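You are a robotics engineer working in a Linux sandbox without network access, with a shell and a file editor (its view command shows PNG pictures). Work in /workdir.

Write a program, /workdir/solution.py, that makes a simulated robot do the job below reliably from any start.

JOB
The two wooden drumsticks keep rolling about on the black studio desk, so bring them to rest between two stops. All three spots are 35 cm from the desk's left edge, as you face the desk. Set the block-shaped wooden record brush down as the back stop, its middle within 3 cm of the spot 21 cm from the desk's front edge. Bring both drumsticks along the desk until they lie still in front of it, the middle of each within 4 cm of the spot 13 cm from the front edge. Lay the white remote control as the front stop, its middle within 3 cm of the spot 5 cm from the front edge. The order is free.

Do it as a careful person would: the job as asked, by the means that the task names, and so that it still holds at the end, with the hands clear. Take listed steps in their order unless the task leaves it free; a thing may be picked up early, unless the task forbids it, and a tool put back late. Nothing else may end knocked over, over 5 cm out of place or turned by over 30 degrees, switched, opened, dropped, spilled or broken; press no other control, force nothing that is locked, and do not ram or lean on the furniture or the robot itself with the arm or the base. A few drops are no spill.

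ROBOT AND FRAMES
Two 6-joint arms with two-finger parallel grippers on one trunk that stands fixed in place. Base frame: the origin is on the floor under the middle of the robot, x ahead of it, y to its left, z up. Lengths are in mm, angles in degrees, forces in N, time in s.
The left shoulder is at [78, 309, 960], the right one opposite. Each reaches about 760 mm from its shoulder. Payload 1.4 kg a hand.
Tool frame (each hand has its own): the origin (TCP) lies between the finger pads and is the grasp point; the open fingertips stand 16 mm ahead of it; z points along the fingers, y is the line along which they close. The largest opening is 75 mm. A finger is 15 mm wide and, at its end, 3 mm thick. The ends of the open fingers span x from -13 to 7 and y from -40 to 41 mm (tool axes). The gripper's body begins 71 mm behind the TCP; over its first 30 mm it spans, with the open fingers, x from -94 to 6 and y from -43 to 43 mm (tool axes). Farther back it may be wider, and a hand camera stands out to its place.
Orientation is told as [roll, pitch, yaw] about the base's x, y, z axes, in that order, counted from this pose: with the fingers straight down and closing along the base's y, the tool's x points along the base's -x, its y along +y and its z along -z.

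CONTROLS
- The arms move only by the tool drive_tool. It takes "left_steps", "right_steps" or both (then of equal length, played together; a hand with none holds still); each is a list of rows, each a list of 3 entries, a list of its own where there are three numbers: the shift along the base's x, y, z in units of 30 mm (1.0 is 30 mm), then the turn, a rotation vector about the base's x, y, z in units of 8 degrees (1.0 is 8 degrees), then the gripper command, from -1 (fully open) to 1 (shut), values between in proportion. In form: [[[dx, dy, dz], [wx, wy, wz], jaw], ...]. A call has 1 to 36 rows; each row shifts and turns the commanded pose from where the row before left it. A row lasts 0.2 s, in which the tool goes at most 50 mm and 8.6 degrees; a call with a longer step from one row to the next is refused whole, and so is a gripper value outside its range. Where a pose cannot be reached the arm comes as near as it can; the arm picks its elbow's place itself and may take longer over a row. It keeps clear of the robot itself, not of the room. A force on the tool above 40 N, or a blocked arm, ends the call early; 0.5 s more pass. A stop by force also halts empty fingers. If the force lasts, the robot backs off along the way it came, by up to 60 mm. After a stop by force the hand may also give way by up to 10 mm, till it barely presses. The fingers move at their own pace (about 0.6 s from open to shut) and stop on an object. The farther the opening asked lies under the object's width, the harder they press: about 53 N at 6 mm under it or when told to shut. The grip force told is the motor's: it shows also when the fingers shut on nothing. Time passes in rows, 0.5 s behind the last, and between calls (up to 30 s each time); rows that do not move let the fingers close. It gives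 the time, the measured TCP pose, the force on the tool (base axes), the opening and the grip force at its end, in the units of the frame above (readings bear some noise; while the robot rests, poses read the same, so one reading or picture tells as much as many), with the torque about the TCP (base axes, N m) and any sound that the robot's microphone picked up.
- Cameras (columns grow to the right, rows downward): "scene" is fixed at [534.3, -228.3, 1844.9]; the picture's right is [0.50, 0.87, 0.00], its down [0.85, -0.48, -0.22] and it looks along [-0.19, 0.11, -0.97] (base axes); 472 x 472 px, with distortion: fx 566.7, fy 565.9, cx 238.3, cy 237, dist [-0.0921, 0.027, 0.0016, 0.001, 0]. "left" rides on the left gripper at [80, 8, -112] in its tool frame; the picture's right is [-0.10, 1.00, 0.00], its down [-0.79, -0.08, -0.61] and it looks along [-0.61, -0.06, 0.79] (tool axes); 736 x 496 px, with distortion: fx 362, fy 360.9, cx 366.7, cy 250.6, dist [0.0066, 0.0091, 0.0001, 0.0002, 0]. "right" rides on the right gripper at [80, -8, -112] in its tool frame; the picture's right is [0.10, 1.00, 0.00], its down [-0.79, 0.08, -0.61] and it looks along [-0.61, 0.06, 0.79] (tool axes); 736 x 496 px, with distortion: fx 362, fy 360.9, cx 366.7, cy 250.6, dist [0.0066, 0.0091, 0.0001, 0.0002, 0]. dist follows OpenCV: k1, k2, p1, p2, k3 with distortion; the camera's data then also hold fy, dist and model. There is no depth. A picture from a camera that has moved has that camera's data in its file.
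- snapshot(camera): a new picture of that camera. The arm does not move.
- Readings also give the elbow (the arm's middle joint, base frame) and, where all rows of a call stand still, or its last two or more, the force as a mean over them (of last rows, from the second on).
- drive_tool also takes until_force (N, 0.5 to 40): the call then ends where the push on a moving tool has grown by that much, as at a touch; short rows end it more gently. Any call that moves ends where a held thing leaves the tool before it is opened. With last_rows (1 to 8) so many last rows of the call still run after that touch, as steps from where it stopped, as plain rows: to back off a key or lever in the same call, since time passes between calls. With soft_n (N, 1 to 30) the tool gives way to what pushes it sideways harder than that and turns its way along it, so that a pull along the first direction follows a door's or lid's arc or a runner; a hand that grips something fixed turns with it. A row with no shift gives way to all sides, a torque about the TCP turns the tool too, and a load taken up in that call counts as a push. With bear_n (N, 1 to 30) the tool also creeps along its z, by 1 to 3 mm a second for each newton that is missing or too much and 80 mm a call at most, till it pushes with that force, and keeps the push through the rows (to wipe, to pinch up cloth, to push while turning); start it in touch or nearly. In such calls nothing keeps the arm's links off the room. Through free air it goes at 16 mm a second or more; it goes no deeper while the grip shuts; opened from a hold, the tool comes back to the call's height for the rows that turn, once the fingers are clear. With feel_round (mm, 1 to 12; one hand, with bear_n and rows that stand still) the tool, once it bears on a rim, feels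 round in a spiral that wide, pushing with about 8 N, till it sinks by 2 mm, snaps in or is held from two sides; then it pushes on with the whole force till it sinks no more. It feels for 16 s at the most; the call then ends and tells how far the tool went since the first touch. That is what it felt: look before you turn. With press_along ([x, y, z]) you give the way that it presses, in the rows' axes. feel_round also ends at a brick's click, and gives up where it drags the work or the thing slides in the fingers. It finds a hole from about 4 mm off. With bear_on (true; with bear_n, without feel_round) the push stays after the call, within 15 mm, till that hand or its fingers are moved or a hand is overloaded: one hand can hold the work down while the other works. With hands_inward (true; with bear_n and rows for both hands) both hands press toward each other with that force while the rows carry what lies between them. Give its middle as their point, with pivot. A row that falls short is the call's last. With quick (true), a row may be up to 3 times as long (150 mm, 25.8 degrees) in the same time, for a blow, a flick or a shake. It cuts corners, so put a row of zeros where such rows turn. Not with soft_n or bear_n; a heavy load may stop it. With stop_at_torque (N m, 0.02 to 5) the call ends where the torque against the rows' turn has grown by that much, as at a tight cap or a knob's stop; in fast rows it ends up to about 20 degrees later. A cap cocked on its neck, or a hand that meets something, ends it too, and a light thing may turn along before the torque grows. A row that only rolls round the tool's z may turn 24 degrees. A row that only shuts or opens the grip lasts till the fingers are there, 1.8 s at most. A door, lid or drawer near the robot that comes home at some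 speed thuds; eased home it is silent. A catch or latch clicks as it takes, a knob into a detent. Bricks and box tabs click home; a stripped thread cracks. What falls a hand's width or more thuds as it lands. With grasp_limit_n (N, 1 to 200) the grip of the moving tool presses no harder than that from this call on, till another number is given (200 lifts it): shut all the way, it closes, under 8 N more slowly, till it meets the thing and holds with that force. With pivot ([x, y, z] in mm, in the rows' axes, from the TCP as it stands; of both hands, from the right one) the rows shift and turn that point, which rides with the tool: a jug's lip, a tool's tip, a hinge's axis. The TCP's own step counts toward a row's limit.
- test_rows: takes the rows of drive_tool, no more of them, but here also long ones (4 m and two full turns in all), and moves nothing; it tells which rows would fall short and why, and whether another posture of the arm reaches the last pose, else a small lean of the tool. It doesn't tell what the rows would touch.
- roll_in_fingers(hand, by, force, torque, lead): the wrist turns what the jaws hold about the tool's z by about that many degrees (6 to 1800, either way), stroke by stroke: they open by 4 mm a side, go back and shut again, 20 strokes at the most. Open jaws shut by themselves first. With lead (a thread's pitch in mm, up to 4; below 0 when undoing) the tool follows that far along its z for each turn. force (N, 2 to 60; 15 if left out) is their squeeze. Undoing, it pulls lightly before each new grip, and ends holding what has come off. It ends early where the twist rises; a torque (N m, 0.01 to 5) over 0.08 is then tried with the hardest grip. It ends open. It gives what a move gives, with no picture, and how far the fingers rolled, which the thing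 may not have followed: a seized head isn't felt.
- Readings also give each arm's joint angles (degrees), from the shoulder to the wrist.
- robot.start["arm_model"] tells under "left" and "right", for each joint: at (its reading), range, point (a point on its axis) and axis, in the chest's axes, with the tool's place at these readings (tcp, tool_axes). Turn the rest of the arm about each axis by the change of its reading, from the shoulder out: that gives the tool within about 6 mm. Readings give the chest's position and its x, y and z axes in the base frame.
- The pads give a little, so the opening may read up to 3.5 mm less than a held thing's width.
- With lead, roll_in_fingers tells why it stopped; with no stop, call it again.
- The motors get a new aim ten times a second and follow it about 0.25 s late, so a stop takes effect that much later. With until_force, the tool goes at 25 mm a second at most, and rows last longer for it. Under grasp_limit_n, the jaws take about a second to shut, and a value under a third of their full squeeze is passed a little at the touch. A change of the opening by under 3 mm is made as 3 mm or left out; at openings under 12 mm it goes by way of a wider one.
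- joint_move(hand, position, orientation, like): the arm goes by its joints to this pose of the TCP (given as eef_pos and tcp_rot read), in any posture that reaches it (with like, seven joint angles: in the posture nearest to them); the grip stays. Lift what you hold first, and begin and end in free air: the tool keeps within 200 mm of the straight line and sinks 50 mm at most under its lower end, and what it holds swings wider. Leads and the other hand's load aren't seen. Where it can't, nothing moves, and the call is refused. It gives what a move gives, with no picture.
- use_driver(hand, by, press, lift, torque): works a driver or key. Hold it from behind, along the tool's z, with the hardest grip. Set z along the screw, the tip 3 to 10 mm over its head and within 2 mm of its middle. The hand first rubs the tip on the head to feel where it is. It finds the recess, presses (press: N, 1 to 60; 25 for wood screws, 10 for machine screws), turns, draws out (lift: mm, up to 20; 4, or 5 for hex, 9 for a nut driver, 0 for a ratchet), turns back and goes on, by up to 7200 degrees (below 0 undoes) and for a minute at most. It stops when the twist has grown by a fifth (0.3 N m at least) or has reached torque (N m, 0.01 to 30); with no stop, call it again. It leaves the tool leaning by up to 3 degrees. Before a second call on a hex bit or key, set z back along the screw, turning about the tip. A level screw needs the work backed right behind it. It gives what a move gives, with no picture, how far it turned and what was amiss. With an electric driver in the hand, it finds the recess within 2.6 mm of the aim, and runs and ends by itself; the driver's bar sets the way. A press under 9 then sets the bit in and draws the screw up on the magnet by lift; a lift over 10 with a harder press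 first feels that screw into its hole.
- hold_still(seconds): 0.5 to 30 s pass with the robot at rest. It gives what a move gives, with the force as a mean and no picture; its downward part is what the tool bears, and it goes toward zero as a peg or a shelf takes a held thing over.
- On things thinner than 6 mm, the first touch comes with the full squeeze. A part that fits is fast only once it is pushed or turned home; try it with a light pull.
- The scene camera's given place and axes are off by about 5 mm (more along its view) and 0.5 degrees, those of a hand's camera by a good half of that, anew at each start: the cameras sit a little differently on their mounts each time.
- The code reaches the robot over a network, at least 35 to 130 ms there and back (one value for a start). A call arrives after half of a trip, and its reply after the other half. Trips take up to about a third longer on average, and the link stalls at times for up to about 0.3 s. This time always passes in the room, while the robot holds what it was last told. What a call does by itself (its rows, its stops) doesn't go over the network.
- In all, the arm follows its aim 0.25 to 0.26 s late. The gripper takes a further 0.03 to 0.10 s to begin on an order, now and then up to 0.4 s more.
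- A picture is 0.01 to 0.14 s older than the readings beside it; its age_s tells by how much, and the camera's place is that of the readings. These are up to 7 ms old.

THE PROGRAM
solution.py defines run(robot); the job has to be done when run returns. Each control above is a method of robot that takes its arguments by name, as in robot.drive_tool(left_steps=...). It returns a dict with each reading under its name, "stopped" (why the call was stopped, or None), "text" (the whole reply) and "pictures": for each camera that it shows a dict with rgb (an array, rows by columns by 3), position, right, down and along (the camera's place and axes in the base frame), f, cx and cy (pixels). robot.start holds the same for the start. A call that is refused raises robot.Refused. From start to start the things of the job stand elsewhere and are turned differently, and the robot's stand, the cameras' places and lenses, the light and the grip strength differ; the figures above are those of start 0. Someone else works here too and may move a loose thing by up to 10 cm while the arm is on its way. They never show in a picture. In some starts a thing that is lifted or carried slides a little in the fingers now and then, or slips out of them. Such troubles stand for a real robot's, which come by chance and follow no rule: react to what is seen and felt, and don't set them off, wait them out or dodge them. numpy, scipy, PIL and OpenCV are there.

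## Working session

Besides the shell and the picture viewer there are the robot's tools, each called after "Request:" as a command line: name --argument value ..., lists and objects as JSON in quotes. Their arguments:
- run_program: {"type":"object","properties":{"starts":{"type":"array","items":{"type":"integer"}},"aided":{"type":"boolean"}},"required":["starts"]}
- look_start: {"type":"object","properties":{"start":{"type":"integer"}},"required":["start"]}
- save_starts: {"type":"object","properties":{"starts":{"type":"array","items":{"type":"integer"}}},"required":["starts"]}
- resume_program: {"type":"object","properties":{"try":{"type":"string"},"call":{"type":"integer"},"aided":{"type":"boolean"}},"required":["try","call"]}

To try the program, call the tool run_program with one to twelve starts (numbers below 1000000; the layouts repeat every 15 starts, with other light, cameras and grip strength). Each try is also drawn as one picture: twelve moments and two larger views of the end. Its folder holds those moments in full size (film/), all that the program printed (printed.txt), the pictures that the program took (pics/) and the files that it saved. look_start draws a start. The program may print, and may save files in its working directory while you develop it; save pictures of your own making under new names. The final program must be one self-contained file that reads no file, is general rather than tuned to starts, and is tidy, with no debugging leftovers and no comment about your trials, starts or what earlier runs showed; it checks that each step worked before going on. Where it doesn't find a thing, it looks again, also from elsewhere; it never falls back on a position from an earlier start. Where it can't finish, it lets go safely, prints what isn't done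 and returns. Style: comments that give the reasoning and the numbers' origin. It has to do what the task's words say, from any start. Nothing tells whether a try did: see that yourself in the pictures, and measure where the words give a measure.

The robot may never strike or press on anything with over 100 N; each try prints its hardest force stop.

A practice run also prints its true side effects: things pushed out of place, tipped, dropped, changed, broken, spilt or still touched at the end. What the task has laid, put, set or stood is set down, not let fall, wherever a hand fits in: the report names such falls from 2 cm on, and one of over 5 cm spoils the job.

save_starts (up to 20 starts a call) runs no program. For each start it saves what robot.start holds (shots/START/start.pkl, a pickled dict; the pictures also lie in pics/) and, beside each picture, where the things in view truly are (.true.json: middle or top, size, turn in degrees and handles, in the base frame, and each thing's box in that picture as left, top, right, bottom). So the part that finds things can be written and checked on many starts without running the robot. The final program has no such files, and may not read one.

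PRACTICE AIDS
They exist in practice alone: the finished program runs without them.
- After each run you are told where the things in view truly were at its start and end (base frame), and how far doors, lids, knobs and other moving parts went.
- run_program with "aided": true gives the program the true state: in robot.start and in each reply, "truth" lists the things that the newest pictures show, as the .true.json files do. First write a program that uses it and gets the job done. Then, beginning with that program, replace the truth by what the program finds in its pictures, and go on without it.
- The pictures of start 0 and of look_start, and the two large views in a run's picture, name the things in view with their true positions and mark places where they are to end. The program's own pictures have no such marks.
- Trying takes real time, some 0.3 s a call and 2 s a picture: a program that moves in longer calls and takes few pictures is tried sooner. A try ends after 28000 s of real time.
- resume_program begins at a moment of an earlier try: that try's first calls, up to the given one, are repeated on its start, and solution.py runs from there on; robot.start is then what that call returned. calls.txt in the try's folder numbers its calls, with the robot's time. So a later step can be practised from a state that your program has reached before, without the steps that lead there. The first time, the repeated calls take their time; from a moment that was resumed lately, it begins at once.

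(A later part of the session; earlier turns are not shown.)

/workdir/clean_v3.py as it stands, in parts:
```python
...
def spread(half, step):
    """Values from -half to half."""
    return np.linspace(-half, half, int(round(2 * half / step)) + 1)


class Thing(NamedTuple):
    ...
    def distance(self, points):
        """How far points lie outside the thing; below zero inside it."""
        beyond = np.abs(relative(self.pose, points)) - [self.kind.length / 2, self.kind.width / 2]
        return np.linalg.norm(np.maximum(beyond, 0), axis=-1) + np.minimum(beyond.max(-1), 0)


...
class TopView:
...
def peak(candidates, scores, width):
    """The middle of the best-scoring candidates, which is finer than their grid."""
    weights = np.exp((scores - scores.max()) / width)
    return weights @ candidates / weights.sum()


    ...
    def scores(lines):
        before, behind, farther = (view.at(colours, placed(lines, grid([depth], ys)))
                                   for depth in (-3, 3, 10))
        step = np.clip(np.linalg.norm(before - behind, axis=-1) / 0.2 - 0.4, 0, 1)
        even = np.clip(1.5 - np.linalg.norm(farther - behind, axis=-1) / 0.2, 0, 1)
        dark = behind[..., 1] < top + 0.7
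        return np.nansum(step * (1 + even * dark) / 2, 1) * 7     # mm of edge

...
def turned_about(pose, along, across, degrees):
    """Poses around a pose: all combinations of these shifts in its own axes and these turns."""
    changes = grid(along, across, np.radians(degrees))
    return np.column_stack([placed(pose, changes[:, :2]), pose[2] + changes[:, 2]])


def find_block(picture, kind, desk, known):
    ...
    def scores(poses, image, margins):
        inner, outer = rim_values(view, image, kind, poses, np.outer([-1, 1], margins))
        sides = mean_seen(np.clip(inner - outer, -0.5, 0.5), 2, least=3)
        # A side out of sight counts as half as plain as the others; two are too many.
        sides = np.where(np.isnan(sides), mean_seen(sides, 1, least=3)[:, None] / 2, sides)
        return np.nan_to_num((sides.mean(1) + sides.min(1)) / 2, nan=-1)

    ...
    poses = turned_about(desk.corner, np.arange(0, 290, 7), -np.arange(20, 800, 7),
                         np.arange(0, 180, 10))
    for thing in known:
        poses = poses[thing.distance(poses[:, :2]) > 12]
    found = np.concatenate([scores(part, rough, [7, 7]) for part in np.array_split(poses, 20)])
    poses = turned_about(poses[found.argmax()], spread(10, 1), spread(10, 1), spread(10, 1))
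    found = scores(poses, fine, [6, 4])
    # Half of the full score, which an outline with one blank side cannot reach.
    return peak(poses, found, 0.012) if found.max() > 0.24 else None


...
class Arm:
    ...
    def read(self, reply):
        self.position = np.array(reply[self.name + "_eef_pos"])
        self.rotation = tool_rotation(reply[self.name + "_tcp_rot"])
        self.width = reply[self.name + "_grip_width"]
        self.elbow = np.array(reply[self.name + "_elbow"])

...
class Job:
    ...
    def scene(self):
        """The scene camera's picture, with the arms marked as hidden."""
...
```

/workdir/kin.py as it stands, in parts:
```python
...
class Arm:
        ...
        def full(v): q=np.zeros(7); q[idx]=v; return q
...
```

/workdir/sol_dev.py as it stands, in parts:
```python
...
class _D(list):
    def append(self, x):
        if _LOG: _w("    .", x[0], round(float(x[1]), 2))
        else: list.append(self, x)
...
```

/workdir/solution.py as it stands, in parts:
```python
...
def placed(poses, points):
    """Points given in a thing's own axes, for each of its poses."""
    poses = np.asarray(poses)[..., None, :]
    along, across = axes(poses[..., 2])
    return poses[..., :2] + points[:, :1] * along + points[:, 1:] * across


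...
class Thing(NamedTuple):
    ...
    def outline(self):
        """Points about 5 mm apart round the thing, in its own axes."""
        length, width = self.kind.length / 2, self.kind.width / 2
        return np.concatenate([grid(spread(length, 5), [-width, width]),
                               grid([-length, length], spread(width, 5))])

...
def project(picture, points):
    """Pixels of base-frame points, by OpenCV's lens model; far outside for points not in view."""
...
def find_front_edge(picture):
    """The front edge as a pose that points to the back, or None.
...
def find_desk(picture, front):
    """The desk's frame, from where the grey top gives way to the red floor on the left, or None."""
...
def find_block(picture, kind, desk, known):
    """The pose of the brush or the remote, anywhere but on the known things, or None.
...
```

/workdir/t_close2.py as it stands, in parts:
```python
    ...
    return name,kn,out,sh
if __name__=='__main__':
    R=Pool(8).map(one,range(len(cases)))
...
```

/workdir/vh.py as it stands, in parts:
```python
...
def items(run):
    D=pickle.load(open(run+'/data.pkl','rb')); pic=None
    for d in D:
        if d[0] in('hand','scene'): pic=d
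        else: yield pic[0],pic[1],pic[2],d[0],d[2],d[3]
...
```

```bash
cd /workdir && for s in 1030 1031 1035; do echo "== $s"; ls runs/029_start$s/pics | grep png | tr '\n' ' '; echo; cut -c1-110 runs/029_start$s/calls.txt | head -12; done; cat runs/029_start1030/pics/$(ls runs/029_start1030/pics | grep json | head -1)
```

```text
== 1030
000_left.png 000_right.png 000_scene.png 003_scene.png 004_scene.png 007_left.png 009_left.png 013_scene.png 014_scene.png 017_right.png 020_right.png 029_scene.png 032_scene.png 034_scene.png 036_scene.png 045_scene.png 048_right.png 051_right.png 057_scene.png 061_scene.png 067_scene.png 070_scene.png 078_scene.png 087_scene.png 089_left.png 092_left.png 100_scene.png 104_scene.png 106_scene.png 114_scene.png 116_right.png 120_right.png 125_scene.png 129_scene.png 132_scene.png 134_scene.png 136_scene.png 138_scene.png 140_scene.png 150_scene.png 152_scene.png 154_left.png 158_right.png 161_scene.png 163_scene.png 165_left.png 169_right.png 172_scene.png 174_right.png 177_right.png 186_scene.png 188_scene.png 190_scene.png 198_scene.png 200_scene.png 
1 1.6 s drive_tool
2 3.6 s drive_tool
3 3.7 s snapshot
4 6.5 s snapshot
5 11.9 s drive_tool
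6 12.0 s snapshot
7 13.8 s drive_tool
8 13.8 s snapshot
9 15.9 s drive_tool
10 19.4 s drive_tool
11 19.5 s snapshot
12 21.9 s snapshot
== 1031
000_left.png 000_right.png 000_scene.png 003_scene.png 004_scene.png 007_left.png 009_left.png 013_scene.png 014_scene.png 017_right.png 021_scene.png 024_right.png 027_right.png 036_scene.png 040_scene.png 042_scene.png 051_scene.png 054_right.png 057_right.png 063_scene.png 066_scene.png 072_scene.png 077_scene.png 079_scene.png 091_scene.png 093_right.png 097_right.png 103_scene.png 107_scene.png 109_scene.png 111_scene.png 113_scene.png 115_scene.png 122_scene.png 124_left.png 128_left.png 136_scene.png 138_scene.png 140_scene.png 142_scene.png 150_scene.png 152_scene.png 
1 1.6 s drive_tool
2 4.0 s drive_tool
3 4.0 s snapshot
4 7.0 s snapshot
5 13.3 s drive_tool
6 13.4 s snapshot
7 15.3 s drive_tool
8 15.4 s snapshot
9 17.5 s drive_tool
10 21.1 s drive_tool
11 21.1 s snapshot
12 23.7 s snapshot
== 1035
000_left.png 000_right.png 000_scene.png 003_scene.png 004_scene.png 007_left.png 010_left.png 014_scene.png 015_scene.png 018_right.png 020_right.png 031_scene.png 033_scene.png 042_scene.png 045_right.png 047_right.png 053_scene.png 055_scene.png 057_scene.png 059_scene.png 066_scene.png 074_scene.png 077_left.png 080_left.png 090_scene.png 093_scene.png 095_scene.png 103_scene.png 105_right.png 108_right.png 113_scene.png 116_scene.png 118_scene.png 120_scene.png 122_scene.png 129_scene.png 131_left.png 135_scene.png 137_right.png 139_right.png 147_scene.png 149_scene.png 151_scene.png 160_scene.png 163_scene.png 
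1 1.6 s drive_tool
2 4.3 s drive_tool
3 4.4 s snapshot
4 7.0 s snapshot
5 12.5 s drive_tool
6 12.6 s snapshot
7 14.5 s drive_tool
8 15.3 s drive_tool
9 15.5 s snapshot
10 17.7 s drive_tool
11 21.1 s drive_tool
12 21.2 s snapshot
{"position": [219.6, 407.4, 1073.7], "right": [0.0959, 0.9954, 0.0092], "down": [0.7914, -0.0819, 0.6057], "along": [0.6036, -0.0508, -0.7957], "f": 362.0, "cx": 366.7, "cy": 250.6, "fy": 360.9, "dist": [0.0066, 0.0091, 0.0001, 0.0002, 0], "model": "radial", "age_s": 0.025}
```

```bash
cd /workdir && cat > /tmp/retry.py <<'E'
import sys, json, glob, os, numpy as np
sys.path.insert(0,'/workdir'); sys.dont_write_bytecode=True
import solution as S
from PIL import Image
def load(p):
    d=json.load(open(p[:-4]+'.json')); d={k:(np.array(v) if isinstance(v,list) else v) for k,v in d.items()}
    d['rgb']=np.array(Image.open(p).convert('RGB')); return d
for s,names,hands in ((1030,['004','013','014','045','150','152','161','163','172','198','200'],[]),(1031,['004','013','014','021','051'],[]),(1035,['103','129','135','160'],[])):
    D=f'runs/029_start{s}/pics/'
    p=load(D+'003_scene.png'); desk=S.find_desk(p,S.find_front_edge(p))
    print(s)
    for n in names:
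        p=load(D+n+'_scene.png')
        r=S.find_block(p,S.REMOTE,desk,[]); b=S.find_block(p,S.BRUSH,desk,[S.Thing(S.REMOTE,r)] if r is not None else [])
        f=lambda q: None if q is None else (round(q[0]),round(q[1]),round(np.degrees(q[2])%180))
        print(' ',n,'remote',f(r),'brush',f(b))
E
python3 /tmp/retry.py
```

```text
1030
  004 remote (407, 112, 110) brush (361, -49, 93)
  013 remote (407, 113, 110) brush (361, -49, 93)
  014 remote (407, 113, 110) brush (361, -49, 93)
  045 remote (407, 113, 110) brush (552, -105, 88)
  150 remote (396, 30, 90) brush None
  152 remote (396, 30, 90) brush None
  161 remote (396, 30, 90) brush None
  163 remote (396, 30, 90) brush None
  172 remote (396, 30, 90) brush (552, -105, 88)
  198 remote (389, -112, 90) brush (552, -105, 87)
  200 remote (388, -112, 90) brush (552, -105, 88)
1031
  004 remote (370, 179, 110) brush (506, 73, 90)
  013 remote (370, 179, 111) brush (506, 73, 91)
  014 remote (370, 179, 110) brush (506, 73, 90)
  021 remote (370, 179, 110) brush (438, 23, 90)
  051 remote (370, 179, 110) brush (537, -47, 92)
1035
  103 remote (403, 93, 90) brush (558, -50, 90)
  129 remote (403, 93, 90) brush (558, -50, 90)
  135 remote (403, 93, 90) brush (558, -50, 90)
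  160 remote (395, -50, 90) brush (558, -50, 90)
```

```bash
cd /workdir && cat > /tmp/retry2.py <<'E'
import sys, json, glob, os, numpy as np, cv2
sys.path.insert(0,'/workdir'); sys.dont_write_bytecode=True
import solution as S
from PIL import Image
def load(p):
    d=json.load(open(p[:-4]+'.json')); d={k:(np.array(v) if isinstance(v,list) else v) for k,v in d.items()}
    d['rgb']=np.array(Image.open(p).convert('RGB')); return d
D='runs/029_start1030/pics/'
p=load(D+'003_scene.png'); desk=S.find_desk(p,S.find_front_edge(p))
f=lambda q: None if q is None else (round(q[0]),round(q[1]),round(np.degrees(q[2])%180))
tiles=[]
for n in ['150_scene','172_scene','154_left','158_right','165_left','169_right']:
    p=load(D+n+'.png')
    b=S.find_block(p,S.BRUSH,desk,[S.Thing(S.REMOTE,np.array([396,30,np.pi/2]))])
    print(n,f(b),p['position'])
    im=(255*(p['rgb']/255.)**0.6).astype(np.uint8).copy()
    if b is not None:
        pts=S.placed(b,S.Thing(S.BRUSH,b).outline()); px=S.project(p,np.column_stack([pts,np.full(len(pts),808.)]))
        for u in px[::2]: cv2.circle(im,tuple(int(x) for x in u),1,(0,255,0),-1)
    t=np.zeros((496,736,3),np.uint8); t[:im.shape[0],:im.shape[1]]=im
    cv2.putText(t,n,(5,20),0,0.7,(255,255,0),2); tiles.append(t)
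Image.fromarray(np.vstack([np.hstack(tiles[i:i+2]) for i in (0,2,4)])).save('/tmp/r1030.png')
E
python3 /tmp/retry2.py; sed -n 140,175p runs/029_start1030/calls.txt | tr '\n' ';'
```

```text
150_scene None [ 696.1  -55.7 1830.9]
172_scene (552, -105, 88) [ 696.1  -55.7 1830.9]
154_left (515, -106, 83) [ 287.8  247.  1073. ]
158_right (551, -48, 95) [ 504.5 -100.2  989.5]
165_left (544, -99, 83) [ 288.2  247.5 1075.1]
169_right (559, -101, 94) [ 499.1 -269.5  910.3]
140 216.5 s drive_tool;141 220.3 s drive_tool;142 220.4 s snapshot;143 224.4 s hold_still;144 224.4 s snapshot;145 228.0 s drive_tool;146 228.1 s snapshot;147 230.7 s drive_tool;148 236.7 s drive_tool;149 236.8 s snapshot;150 238.1 s drive_tool;151 242.3 s drive_tool;152 242.4 s snapshot;153 249.5 s drive_tool;154 249.6 s snapshot;155 251.6 s drive_tool;156 252.4 s drive_tool;157 252.4 s snapshot;158 254.0 s drive_tool;159 255.3 s drive_tool;160 256.5 s drive_tool;161 258.3 s drive_tool;162 259.2 s drive_tool;163 260.2 s drive_tool;164 261.0 s drive_tool;165 261.1 s snapshot;166 264.3 s drive_tool;167 264.4 s snapshot;168 267.6 s drive_tool;169 267.7 s snapshot;170 269.5 s drive_tool;171 270.3 s drive_tool;172 271.5 s drive_tool;173 272.5 s drive_tool;174 273.4 s drive_tool;175 275.4 s drive_tool;
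```

View /tmp/r1030.png

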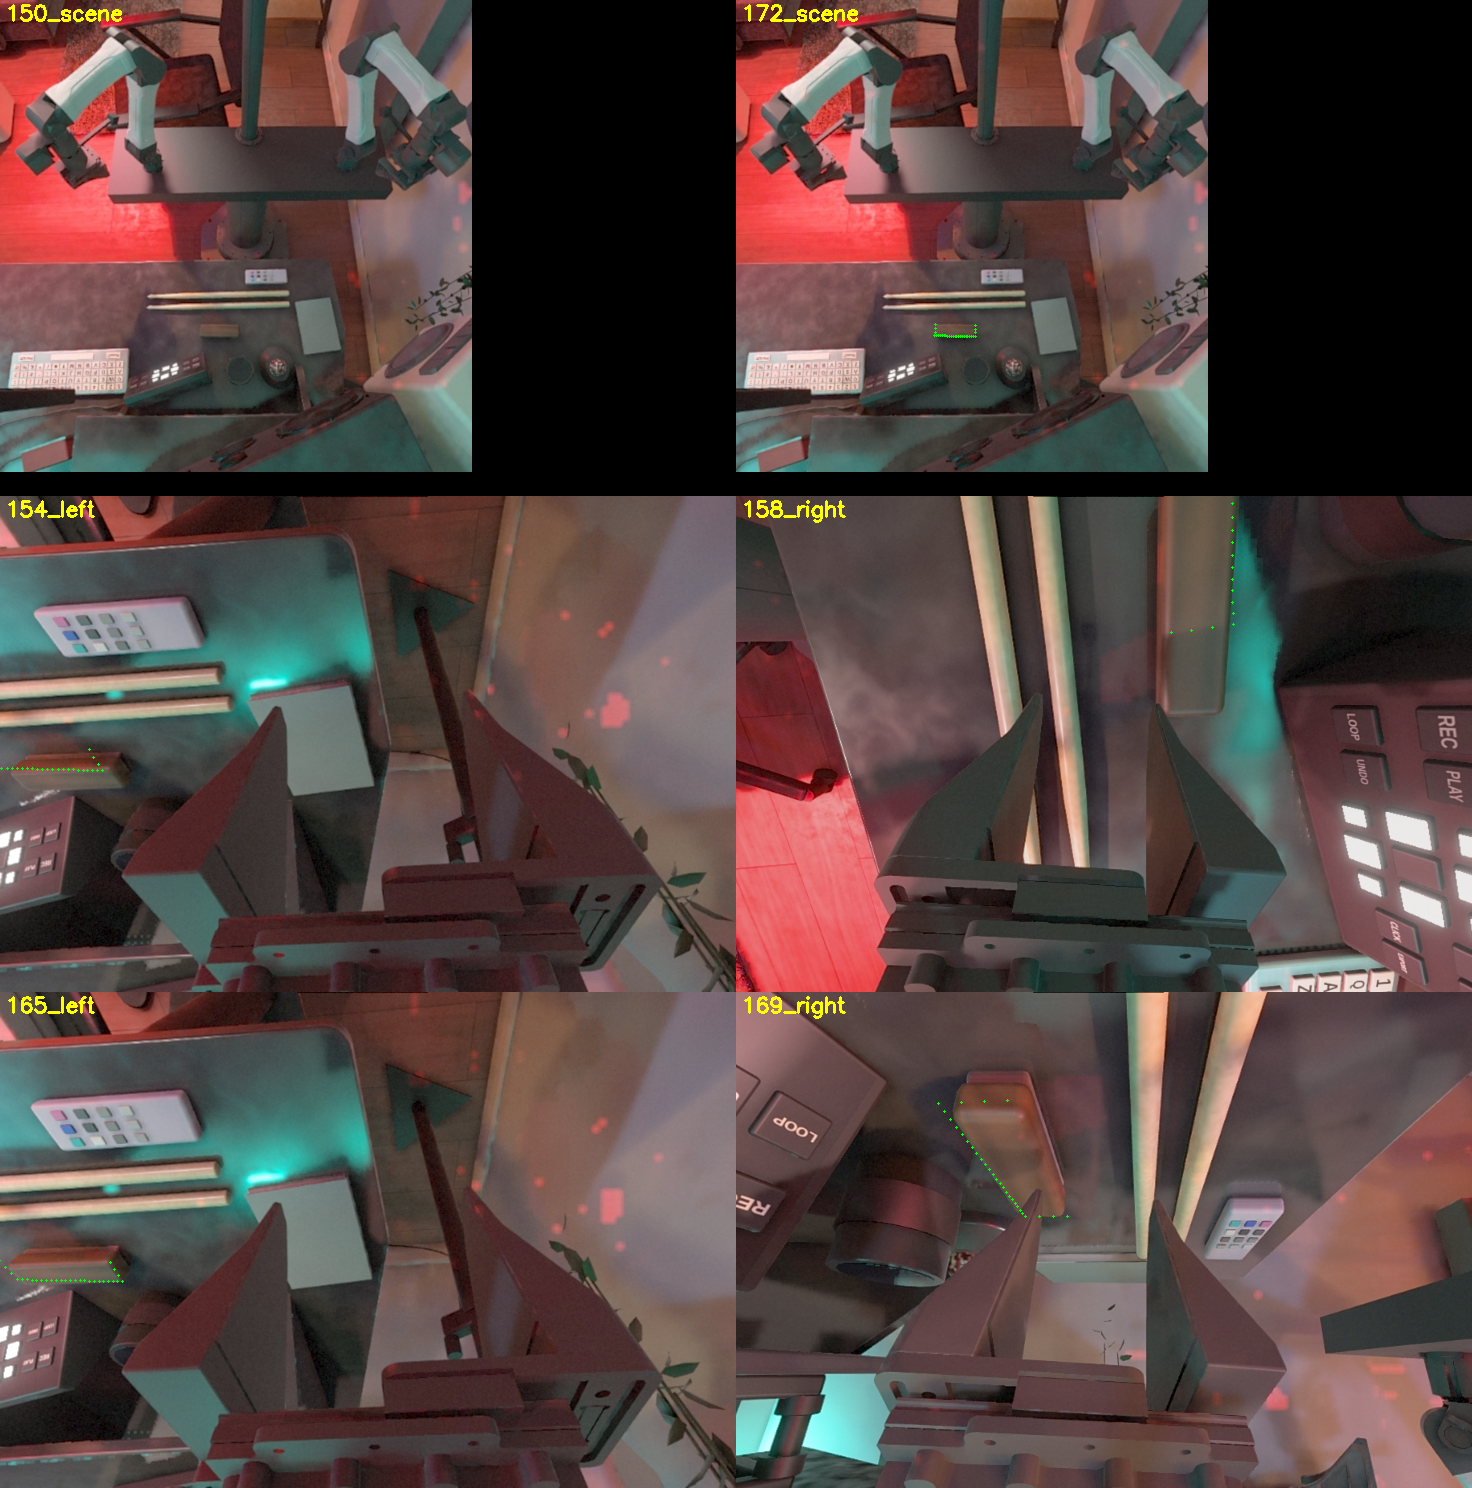

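```bash
cd /workdir && ls; ls shots | wc -l; ls shots | tr '\n' ' '; nproc; cat build.sh; grep -n "def find_block" p*.py
```

```text
a1.txt
a2.txt
build.sh
clean_v1.py
clean_v2.py
clean_v3.py
close_cases.pkl
data.py
dbg.py
exp2.py
exp_close.py
kin.py
lg.sh
m.png
m1.png
m_left.png
m_ortho.png
m_right.png
m_scene.png
mont.py
off.py
p1_head.py
p2_see.py
p3_plan.py
p4_act.py
pics
pre_touch.py
runs
seg.py
shots
sol_dev.py
sol_old.py
solution.py
start0
summ.py
t2.py
t3.py
t4.py
t5.py
t_close.py
t_close2.py
t_crop.py
t_gap.py
t_lag.py
t_mc.py
t_plan.py
t_reg.py
t_reg2.py
t_scene.py
t_vis.py
t_x.py
vh.py
vis.py
175
0 1 10 11 12 13 14 15 16 17 18 19 2 20 200 201 202 203 204 205 206 207 208 209 21 210 211 212 213 214 215 216 217 218 219 22 220 221 222 223 224 225 226 227 228 229 23 230 231 232 233 234 235 236 237 238 239 24 240 241 242 243 244 245 246 247 248 249 25 250 251 252 253 254 255 256 257 258 259 26 260 261 262 263 264 265 266 267 268 269 27 270 271 272 273 274 275 276 277 278 279 28 280 281 282 283 284 285 286 287 288 289 29 290 291 292 293 294 295 296 297 298 299 3 30 31 32 33 34 35 36 37 38 39 4 40 41 42 43 44 45 46 47 48 49 5 50 51 52 53 54 55 56 57 58 59 6 60 61 62 63 64 65 66 67 68 69 7 70 71 72 73 74 8 9 2
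#!/bin/bash
cd /workdir
cat p1_head.py p2_see.py p3_plan.py p4_act.py dbg.py > sol_dev.py
if [ "$1" = dbg ]; then cp sol_dev.py solution.py
else cat p1_head.py p2_see.py p3_plan.py p4_act.py | grep -v 'DBG\.append' > solution.py; fi
python3 -c "import ast;ast.parse(open('solution.py').read())"
p2_see.py:152:def find_block(picture, kind, desk, known):
p2_see.py:184:def find_block_closely(picture, kind, near):
```

```bash
cd /workdir && cat > /tmp/margin.py <<'E'
import os
os.environ['OMP_NUM_THREADS']='1'; os.environ['OPENBLAS_NUM_THREADS']='1'
import sys, json, glob, re, numpy as np, cv2, pickle, warnings
warnings.simplefilter('ignore')
cv2.setNumThreads(1)
sys.dont_write_bytecode=True
from PIL import Image
import types
src=open('/workdir/clean_v3.py').read().replace("return peak(poses, found, 0.012) if found.max() > 0.24 else None","return peak(poses, found, 0.012), found.max()")
S=types.ModuleType('S'); sys.modules['S']=S; exec(src,S.__dict__)
def load(p):
    d=json.load(open(p[:-4]+'.json')); d={k:(np.array(v) if isinstance(v,list) else v) for k,v in d.items()}
    d['rgb']=np.array(Image.open(p).convert('RGB')); return d
def one(D):
    ps=sorted(glob.glob(D+'/pics/*_scene.png'))
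    p=load(ps[1]); fr=S.find_front_edge(p); desk=S.find_desk(p,fr)
    if desk is None: return D,None
    out=[]
    for q in (ps[1],ps[2],ps[-2],ps[-1]):
        p=load(q)
        r,rs=S.find_block(p,S.REMOTE,desk,[]); R=S.Thing(S.REMOTE,r)
        b,bs=S.find_block(p,S.BRUSH,desk,[R]); B=S.Thing(S.BRUSH,b)
        b2,bs2=S.find_block(p,S.BRUSH,desk,[R,B])
        r2,rs2=S.find_block(p,S.REMOTE,desk,[R])
        out.append((rs,rs2,bs,bs2,b,b2))
    return D,out
if __name__=='__main__':
    from multiprocessing import Pool
    Ds=sorted(d for d in glob.glob('/workdir/runs/02[0-9]_start1*'))
    with Pool(os.cpu_count()) as P:
        for D,out in P.imap(one,Ds):
            if out is None: print(D[-14:],'no desk'); continue
            print(D[-14:],' | '.join(f"R {a:.2f}/{b:.2f} B {c:.2f}/{d:.2f}" for a,b,c,d,_,_ in out),np.round(out[-1][4][:2]),np.round(out[-1][5][:2]),flush=True)
E
timeout 560 python3 /tmp/margin.py
```

```text
/022_start1005 R 0.39/0.12 B 0.41/0.18 | R 0.39/0.13 B 0.40/0.18 | R 0.46/0.11 B 0.40/0.15 | R 0.45/0.11 B 0.39/0.14 [548. -54.] [522.  11.]
/022_start1006 R 0.39/0.14 B 0.33/0.19 | R 0.40/0.14 B 0.34/0.19 | R 0.42/0.13 B 0.37/0.20 | R 0.42/0.13 B 0.37/0.20 [554. -73.] [ 632. -367.]
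/022_start1007 R 0.36/0.12 B 0.34/0.15 | R 0.36/0.11 B 0.34/0.16 | R 0.38/0.14 B 0.35/0.17 | R 0.38/0.14 B 0.35/0.17 [546. -52.] [ 517. -109.]
/022_start1008 R 0.44/0.13 B 0.39/0.24 | R 0.43/0.13 B 0.39/0.24 | R 0.47/0.18 B 0.42/0.19 | R 0.48/0.17 B 0.42/0.19 [546. -63.] [ 618. -357.]
/022_start1009 R 0.45/0.13 B 0.43/0.20 | R 0.45/0.14 B 0.43/0.21 | R 0.47/0.12 B 0.39/0.16 | R 0.47/0.12 B 0.39/0.17 [557. -55.] [515. -13.]
/022_start1010 R 0.40/0.11 B 0.29/0.19 | R 0.41/0.11 B 0.28/0.19 | R 0.40/0.15 B 0.37/0.17 | R 0.41/0.15 B 0.37/0.18 [546. -47.] [ 522. -108.]
/022_start1011 R 0.45/0.12 B 0.41/0.18 | R 0.46/0.11 B 0.41/0.17 | R 0.46/0.18 B 0.40/0.19 | R 0.46/0.16 B 0.40/0.19 [562. -67.] [ 534. -122.]
/022_start1012 R 0.40/0.13 B 0.33/0.15 | R 0.40/0.12 B 0.35/0.14 | R 0.42/0.12 B 0.32/0.17 | R 0.43/0.13 B 0.32/0.17 [ 540. -105.] [ 501. -141.]
/023_start1005 R 0.39/0.12 B 0.41/0.18 | R 0.39/0.13 B 0.40/0.18 | R 0.46/0.14 B 0.42/0.17 | R 0.45/0.15 B 0.42/0.17 [545. -52.] [ 521. -116.]
/025_start1013 R 0.43/0.13 B 0.41/0.19 | R 0.43/0.13 B 0.42/0.19 | R 0.45/0.14 B 0.39/0.17 | R 0.45/0.14 B 0.39/0.17 [557. -50.] [ 528. -107.]
/025_start1014 R 0.42/0.13 B 0.41/0.18 | R 0.42/0.13 B 0.40/0.17 | R 0.46/0.18 B 0.41/0.17 | R 0.47/0.17 B 0.41/0.17 [550. -58.] [ 525. -120.]
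/025_start1015 R 0.43/0.12 B 0.28/0.19 | R 0.44/0.13 B 0.27/0.20 | R 0.43/0.14 B 0.26/0.15 | R 0.43/0.11 B 0.25/0.15 [551. -93.] [523. -93.]
/025_start1016 R 0.43/0.12 B 0.40/0.16 | R 0.44/0.13 B 0.38/0.16 | R 0.45/0.16 B 0.40/0.18 | R 0.46/0.16 B 0.41/0.18 [536. -58.] [494. -23.]
/025_start1017 R 0.42/0.13 B 0.39/0.24 | R 0.41/0.12 B 0.38/0.24 | R 0.45/0.17 B 0.38/0.19 | R 0.45/0.17 B 0.37/0.19 [ 550. -101.] [637.  54.]
/025_start1018 R 0.42/0.12 B 0.42/0.19 | R 0.42/0.13 B 0.42/0.20 | R 0.42/0.15 B 0.44/0.19 | R 0.41/0.15 B 0.45/0.19 [549. -52.] [ 469. -199.]
/025_start1019 R 0.41/0.13 B 0.43/0.18 | R 0.41/0.14 B 0.44/0.18 | R 0.46/0.19 B 0.43/0.17 | R 0.46/0.20 B 0.42/0.16 [549. -63.] [ 633. -359.]
/025_start1020 R 0.43/0.15 B 0.40/0.14 | R 0.43/0.15 B 0.40/0.14 | R 0.47/0.19 B 0.41/0.17 | R 0.47/0.19 B 0.41/0.17 [565. -58.] [ 659. -347.]
/026_start1018 R 0.42/0.13 B 0.45/0.19 | R 0.42/0.13 B 0.45/0.19 | R 0.41/0.15 B 0.45/0.18 | R 0.42/0.16 B 0.44/0.19 [549. -52.] [ 469. -198.]
/028_start1021 R 0.39/0.12 B 0.42/0.18 | R 0.38/0.12 B 0.39/0.13 | R 0.46/0.14 B 0.43/0.19 | R 0.45/0.13 B 0.41/0.18 [541. -45.] [501. -76.]
/028_start1022 R 0.39/0.11 B 0.36/0.17 | R 0.39/0.12 B 0.36/0.16 | R 0.41/0.10 B 0.35/0.15 | R 0.42/0.13 B 0.35/0.17 [548. -59.] [ 522. -122.]
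/028_start1023 R 0.43/0.14 B 0.40/0.20 | R 0.42/0.11 B 0.40/0.19 | R 0.47/0.17 B 0.41/0.18 | R 0.48/0.17 B 0.40/0.18 [555. -52.] [ 529. -109.]
/028_start1024 R 0.45/0.14 B 0.46/0.21 | R 0.44/0.13 B 0.45/0.21 | R 0.46/0.17 B 0.39/0.19 | R 0.46/0.17 B 0.41/0.17 [560. -54.] [ 535. -117.]
/028_start1025 R 0.40/0.12 B 0.35/0.15 | R 0.39/0.12 B 0.35/0.15 | R 0.44/0.16 B 0.41/0.18 | R 0.44/0.16 B 0.40/0.14 [550. -42.] [524.  23.]
/028_start1026 R 0.38/0.13 B 0.36/0.18 | R 0.37/0.09 B 0.36/0.18 | R 0.40/0.14 B 0.37/0.19 | R 0.40/0.14 B 0.37/0.18 [546. -55.] [ 522. -114.]
/028_start1027 R 0.43/0.13 B 0.42/0.16 | R 0.44/0.13 B 0.43/0.16 | R 0.44/0.11 B 0.35/0.17 | R 0.44/0.15 B 0.35/0.18 [ 552. -104.] [ 523. -116.]
/028_start1028 R 0.39/0.09 B 0.41/0.16 | R 0.38/0.11 B 0.41/0.14 | R 0.44/0.12 B 0.42/0.19 | R 0.44/0.12 B 0.43/0.19 [547. -61.] [ 525. -119.]
/029_start1029 R 0.41/0.11 B 0.39/0.23 | R 0.41/0.11 B 0.39/0.22 | R 0.44/0.16 B 0.40/0.15 | R 0.43/0.16 B 0.41/0.15 [546. -63.] [425.   2.]
/029_start1030 R 0.34/0.10 B 0.25/0.15 | R 0.33/0.11 B 0.25/0.15 | R 0.37/0.12 B 0.25/0.14 | R 0.37/0.12 B 0.25/0.15 [ 552. -105.] [467. -39.]
/029_start1031 R 0.35/0.11 B 0.34/0.16 | R 0.34/0.12 B 0.33/0.16 | R 0.38/0.15 B 0.37/0.15 | R 0.38/0.16 B 0.36/0.16 [537. -47.] [461. -86.]
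/029_start1032 R 0.41/0.14 B 0.34/0.16 | R 0.41/0.13 B 0.36/0.15 | R 0.45/0.13 B 0.33/0.14 | R 0.45/0.13 B 0.33/0.17 [ 545. -110.] [ 518. -161.]
/029_start1033 R 0.40/0.13 B 0.39/0.20 | R 0.42/0.14 B 0.38/0.20 | R 0.45/0.14 B 0.39/0.15 | R 0.43/0.14 B 0.38/0.16 [557. -46.] [ 502. -213.]
/029_start1034 R 0.41/0.14 B 0.37/0.17 | R 0.41/0.14 B 0.36/0.16 | R 0.43/0.13 B 0.38/0.18 | R 0.43/0.10 B 0.39/0.19 [559. -55.] [ 532. -112.]
/029_start1035 R 0.37/0.12 B 0.41/0.15 | R 0.37/0.12 B 0.41/0.15 | R 0.41/0.12 B 0.39/0.17 | R 0.40/0.12 B 0.39/0.16 [558. -50.] [ 530. -113.]
```

```bash
cd /workdir && cat t_scene.py; echo ------; cat data.py; echo ------; echo -----; sed -n 150,183p p2_see.py; ./build.sh; md5sum solution.py
```

```text
import sys,time; from data import *; import sol_dev as S
np.set_printoptions(precision=1,suppress=True,linewidth=200)
rows=[]
def err(p,t): return np.array([p[0]-t[0],p[1]-t[1],np.degrees(S.half_turn(p[2]-np.radians(t[2])))])
t0=time.time()
for s in range(int(sys.argv[1]),int(sys.argv[2])):
    d,T=load(s); p=d['pictures']['scene']; S.DBG.clear()
    f=S.find_front_edge(p); desk=S.find_desk(p,f) if f is not None else None
    if desk is None: print(s,'no desk',f); continue
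    r=S.find_block(p,S.REMOTE,desk,[]); b=S.find_block(p,S.BRUSH,desk,[] if r is None else [S.Thing(S.REMOTE,r)]); st=S.find_sticks(p,desk)
    # errors in the desk's frame, against the nominal corner
    def dm(q): m=desk.measure(q[:2]); return np.array([351+m[0],296+T['dy']-m[1],q[2]-desk.corner[2]])
    eb=err(dm(b),T['brush']) if b is not None else np.full(3,np.nan); er=err(dm(r),T['remote']) if r is not None else np.full(3,np.nan)
    es=[min((err(dm(q),t) for q,_ in st),key=lambda e:abs(e[0])+abs(e[2]),default=np.full(3,np.nan)) for t in T['sticks']]
    row=np.r_[eb,er,es[0],es[1]]; rows.append(row)
    if not (np.abs(row)<np.tile([5,8,2.5],4)).all() or len(st)!=2: print(s,row,len(st),[round(x[1]) for x in st],[round(float(v),2) for _,v in S.DBG])
R=np.array(rows); print('med',np.nanmedian(R,0)); print('mad',1.48*np.nanmedian(np.abs(R-np.nanmedian(R,0)),0)); print((time.time()-t0)/len(R))
------
import pickle, json, numpy as np
def truth_of(things):
    T={'sticks':[]}
    for t in things:
        n=t['name']
        if n=='drumstick':
            p=np.array([*t['centre'][:2],t['yaw']%180])
            if not any(np.allclose(p,q) for q in T['sticks']): T['sticks'].append(p)
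        elif n=='velvet brush': T['brush']=np.array([*t['centre'][:2],t['yaw']%180])
        elif n=='remote control': T['remote']=np.array([*t['centre'][:2],(t['yaw']+90)%180])
        elif n=='studio desk': T['dy']=t['top'][1]+520
    T['sticks'].sort(key=lambda p:-p[0])
    return T
def load(s):
    d=pickle.load(open(f'shots/{s}/start.pkl','rb'))
    return d,truth_of(sum((json.load(open(f'shots/{s%15}/pics/000_{c}.true.json'))['things'] for c in ('scene','left','right')),[]))
------
-----


def find_block(picture, kind, desk, known):
    """The pose of the brush or the remote, anywhere but on the known things, or None.

    Its outline is laid over the picture, and all its sides have to show a step in the colour
    that sets it apart: yellow for the wood, and blue for the white plastic, which is bluer than
    the notebook and the drumsticks.
    """
    view = TopView(picture, kind.height - 2)
    colour = view.colours @ (YELLOW if kind is BRUSH else BLUE)
    if kind is BRUSH:
        colour[(desk.measure(view.points) < 0).any(-1)] = np.nan   # the floor is brown too

    def scores(poses, image, margins):
        inner, outer = rim_values(view, image, kind, poses, np.outer([-1, 1], margins))
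        sides = mean_seen(np.clip(inner - outer, -0.5, 0.5), 2, least=3)
        # A side out of sight counts as half as plain as the others; two are too many.
        sides = np.where(np.isnan(sides), mean_seen(sides, 1, least=3)[:, None] / 2, sides)
        return np.nan_to_num((sides.mean(1) + sides.min(1)) / 2, nan=-1)

    rough, fine = blur(colour, 2.5), blur(colour, 1.2)
    poses = turned_about(desk.corner, np.arange(0, 290, 7), -np.arange(20, 800, 7),
                         np.arange(0, 180, 10))
    for thing in known:
        poses = poses[thing.distance(poses[:, :2]) > 12]
    found = np.concatenate([scores(part, rough, [7, 7]) for part in np.array_split(poses, 20)])
    poses = turned_about(poses[found.argmax()], spread(10, 1), spread(10, 1), spread(10, 1))
    found = scores(poses, fine, [6, 4])
    DBG.append((kind.name, found.max()))
    # Half of the full score, which an outline with one blank side cannot reach.
    return peak(poses, found, 0.012) if found.max() > 0.24 else None


5ed409fc8f5c39b86a3a32f547102977  solution.py
```

```bash
cd /workdir
cat > /tmp/margin2.py <<'E'
import os
os.environ['OMP_NUM_THREADS']='1'; os.environ['OPENBLAS_NUM_THREADS']='1'
import sys, json, glob, re, numpy as np, cv2, pickle, warnings
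warnings.simplefilter('ignore')
cv2.setNumThreads(1)
sys.dont_write_bytecode=True
sys.path.insert(0,'/workdir'); os.chdir('/workdir')
import data, types
src=open('/workdir/clean_v3.py').read()
old=src[src.index("    poses = turned_about(poses[found.argmax()], spread(10, 1), spread(10, 1), spread(10, 1))"):src.index("def find_block_closely")]
new='''    out=[]
    for k in range(3):
        ps = turned_about(poses[found.argmax()], spread(10, 1), spread(10, 1), spread(10, 1))
        f = scores(ps, fine, [6, 4]); b=peak(ps,f,0.012)
        out.append((b,f.max(),found.max()))
        keep=Thing(kind,b).distance(poses[:,:2])>12
        poses,found=poses[keep],found[keep]
    return out

'''
S=types.ModuleType('S'); sys.modules['S']=S; exec(src.replace(old,new),S.__dict__)
class R:
    def __init__(s,d): s.start=d
    def snapshot(s,camera): return s.start
def one(s):
    d,T=data.load(s); p=S.Job(R(d)).scene(); raw=d['pictures']['scene']
    fr=S.find_front_edge(raw); desk=S.find_desk(raw,fr) if fr is not None else None
    if desk is None: return s,None
    r=S.find_block(raw,S.REMOTE,desk,[]); b=S.find_block(raw,S.BRUSH,desk,[S.Thing(S.REMOTE,r[0][0])])
    return s,(r,b,T,desk.corner)
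if __name__=='__main__':
    from multiprocessing import Pool
    ss=sorted(int(x) for x in os.listdir('shots'))
    with Pool(2) as P: res=dict(P.imap(one,ss))
    pickle.dump(res,open('/tmp/m2.pkl','wb'))
E
timeout 570 python3 /tmp/margin2.py; cat > /tmp/m2s.py <<'E'
import pickle,numpy as np
res=pickle.load(open('/tmp/m2.pkl','rb'))
rows=[]
for s,v in res.items():
    if v is None: continue
    r,b,T,c=v
    ok=np.linalg.norm(b[0][0][:2]-T['brush'][:2])<30
    rows.append((s,s%15,ok,b[0][1],b[1][1],b[2][1],r[0][1],r[1][1],r[2][1]))
A=np.array(rows,float); np.set_printoptions(precision=2,suppress=True,linewidth=200)
print('not ok',A[A[:,2]==0])
G=A[A[:,2]==1]
print(G[np.argsort(G[:,3])][:20])
print('ratio true/rival',np.sort(G[:,3]/G[:,4])[:15])
print('false1',np.sort(G[:,4])[-15:])
f=G[G[:,4]>0.18]; print('false1>0.18',len(f),'ratio',np.sort(f[:,4]/f[:,5])[-25:])
print('remote true',np.sort(A[:,6])[:10],'false',np.sort(A[:,7])[-10:])
E
python3 /tmp/m2s.py
```

```text
not ok [[279.     9.     0.     0.21   0.19   0.17   0.25   0.14   0.14]]
[[244.     4.     1.     0.14   0.15   0.16   0.2    0.15   0.13]
 [220.    10.     1.     0.27   0.19   0.17   0.45   0.13   0.12]
 [235.    10.     1.     0.28   0.19   0.17   0.38   0.1    0.1 ]
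 [ 40.    10.     1.     0.29   0.19   0.19   0.38   0.11   0.11]
 [ 55.    10.     1.     0.3    0.21   0.19   0.41   0.14   0.14]
 [205.    10.     1.     0.3    0.21   0.17   0.43   0.14   0.13]
 [ 25.    10.     1.     0.31   0.21   0.14   0.44   0.11   0.11]
 [ 10.    10.     1.     0.32   0.18   0.16   0.4    0.13   0.15]
 [250.    10.     1.     0.32   0.17   0.14   0.39   0.13   0.11]
 [280.    10.     1.     0.32   0.3    0.21   0.45   0.16   0.11]
 [295.    10.     1.     0.32   0.14   0.14   0.41   0.15   0.13]
 [265.    10.     1.     0.32   0.16   0.19   0.42   0.12   0.12]
 [ 70.    10.     1.     0.32   0.14   0.18   0.42   0.12   0.13]
 [202.     7.     1.     0.33   0.16   0.11   0.36   0.11   0.1 ]
 [272.     2.     1.     0.33   0.19   0.15   0.36   0.11   0.11]
 [223.    13.     1.     0.33   0.13   0.15   0.37   0.09   0.11]
 [298.    13.     1.     0.34   0.13   0.14   0.41   0.1    0.1 ]
 [207.    12.     1.     0.34   0.15   0.18   0.39   0.13   0.12]
 [292.     7.     1.     0.34   0.11   0.16   0.35   0.11   0.1 ]
 [238.    13.     1.     0.34   0.16   0.16   0.39   0.11   0.12]]
ratio true/rival [0.94 1.03 1.06 1.07 1.13 1.4  1.41 1.41 1.42 1.44 1.46 1.48 1.5  1.52 1.54]
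false1 [0.23 0.23 0.24 0.24 0.24 0.24 0.26 0.26 0.29 0.29 0.3  0.33 0.36 0.36 0.39]
false1>0.18 78 ratio [1.32 1.34 1.36 1.38 1.4  1.41 1.41 1.43 1.43 1.43 1.43 1.45 1.51 1.53 1.54 1.59 1.6  1.6  1.64 1.65 1.67 1.69 1.74 1.76 1.79]
remote true [0.13 0.14 0.18 0.2  0.2  0.24 0.25 0.25 0.25 0.28] false [0.15 0.15 0.15 0.16 0.16 0.16 0.16 0.16 0.16 0.17]
```

```bash
cd /workdir && cat > /tmp/m2t.py <<'E'
import pickle,numpy as np,sys,cv2
sys.dont_write_bytecode=True; sys.path.insert(0,'/workdir')
import data, clean_v3 as S
from PIL import Image
res=pickle.load(open('/tmp/m2.pkl','rb'))
tiles=[]
for s,v in res.items():
    if v is None: continue
    r,b,T,c=v
    if b[1][1]>0.235 or b[0][1]<0.25 or r[0][1]<0.26:
        print(s,s%15,'true',np.round(T['brush']),[ (np.round(x[0][:2]).tolist(),round(float(x[1]),2),round(float(x[2]),2)) for x in b],'R',round(float(r[0][1]),2))
        d,_=data.load(s); p=d['pictures']['scene']
        im=(255*(p['rgb']/255.)**0.6).astype(np.uint8).copy()
        for x,col in ((b[0],(0,255,0)),(b[1],(255,255,0))):
            pts=S.placed(x[0],S.Thing(S.BRUSH,x[0]).outline()); px=S.project(p,np.column_stack([pts,np.full(len(pts),808.)]))
            for u in px: cv2.circle(im,tuple(int(x) for x in u),0,col,-1)
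        u=S.project(p,np.array([480,-50,790.])).astype(int); im=np.pad(im,((150,150),(150,150),(0,0)))[u[1]:u[1]+300,u[0]:u[0]+300].copy()
        cv2.putText(im,str(s),(5,20),0,0.7,(255,255,0),2); tiles.append(im)
while len(tiles)%5: tiles.append(tiles[0]*0)
Image.fromarray(np.vstack([np.hstack(tiles[i:i+5]) for i in range(0,len(tiles),5)])).save('/tmp/m2.png')
E
python3 /tmp/m2t.py
```

```text
3 3 true [521.   6.  90.] [([516.0, 1.0], 0.44, 0.41), ([374.0, -264.0], 0.19, 0.2), ([385.0, -114.0], 0.18, 0.17)] R 0.2
7 7 true [555.  25.  90.] [([556.0, 26.0], 0.42, 0.43), ([382.0, -441.0], 0.24, 0.22), ([380.0, -241.0], 0.22, 0.19)] R 0.24
9 9 true [500. -79.  90.] [([504.0, -84.0], 0.46, 0.44), ([432.0, -256.0], 0.33, 0.3), ([472.0, -85.0], 0.18, 0.2)] R 0.4
21 6 true [541.  71.  90.] [([549.0, 67.0], 0.45, 0.43), ([441.0, -192.0], 0.26, 0.28), ([434.0, -261.0], 0.22, 0.24)] R 0.41
27 12 true [532. -41.  90.] [([524.0, -42.0], 0.4, 0.4), ([407.0, -298.0], 0.17, 0.18), ([427.0, -343.0], 0.13, 0.17)] R 0.25
30 0 true [530.  21.  90.] [([524.0, 16.0], 0.36, 0.36), ([424.0, -243.0], 0.24, 0.24), ([382.0, -179.0], 0.17, 0.19)] R 0.41
60 0 true [530.  21.  90.] [([527.0, 19.0], 0.43, 0.4), ([383.0, -115.0], 0.21, 0.21), ([400.0, -289.0], 0.13, 0.16)] R 0.14
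65 5 true [558.  -7.  90.] [([561.0, -3.0], 0.47, 0.44), ([387.0, -209.0], 0.18, 0.2), ([428.0, -308.0], 0.16, 0.16)] R 0.13
204 9 true [500. -79.  90.] [([498.0, -73.0], 0.41, 0.4), ([378.0, -260.0], 0.36, 0.29), ([381.0, -189.0], 0.2, 0.23)] R 0.41
216 6 true [541.  71.  90.] [([527.0, 63.0], 0.41, 0.39), ([365.0, -270.0], 0.39, 0.3), ([370.0, -194.0], 0.23, 0.27)] R 0.44
240 0 true [530.  21.  90.] [([524.0, 17.0], 0.38, 0.35), ([418.0, -251.0], 0.36, 0.34), ([372.0, -288.0], 0.22, 0.23)] R 0.43
243 3 true [521.   6.  90.] [([519.0, 3.0], 0.41, 0.42), ([374.0, -233.0], 0.24, 0.25), ([386.0, -115.0], 0.17, 0.18)] R 0.35
244 4 true [493. -56.  90.] [([466.0, -45.0], 0.14, 0.16), ([381.0, -244.0], 0.15, 0.15), ([379.0, -186.0], 0.16, 0.14)] R 0.2
253 13 true [473.  67.  90.] [([466.0, 64.0], 0.38, 0.35), ([420.0, -251.0], 0.26, 0.27), ([362.0, -106.0], 0.2, 0.21)] R 0.39
258 3 true [521.   6.  90.] [([518.0, 10.0], 0.41, 0.38), ([380.0, -255.0], 0.29, 0.25), ([382.0, -179.0], 0.17, 0.18)] R 0.46
259 4 true [493. -56.  90.] [([491.0, -61.0], 0.47, 0.46), ([424.0, -254.0], 0.29, 0.28), ([421.0, -443.0], 0.2, 0.21)] R 0.44
274 4 true [493. -56.  90.] [([496.0, -50.0], 0.45, 0.44), ([426.0, -129.0], 0.15, 0.2), ([469.0, -81.0], 0.21, 0.2)] R 0.25
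275 5 true [558.  -7.  90.] [([564.0, -18.0], 0.43, 0.44), ([391.0, -119.0], 0.22, 0.23), ([410.0, -268.0], 0.16, 0.18)] R 0.18
277 7 true [555.  25.  90.] [([545.0, 17.0], 0.37, 0.34), ([361.0, -156.0], 0.24, 0.26), ([449.0, -387.0], 0.15, 0.18)] R 0.39
279 9 true [500. -79.  90.] [([466.0, -65.0], 0.21, 0.23), ([386.0, -214.0], 0.19, 0.19), ([501.0, -78.0], 0.17, 0.17)] R 0.25
280 10 true [373. -40.  90.] [([366.0, -41.0], 0.32, 0.32), ([374.0, -271.0], 0.3, 0.29), ([357.0, -133.0], 0.21, 0.21)] R 0.45
```

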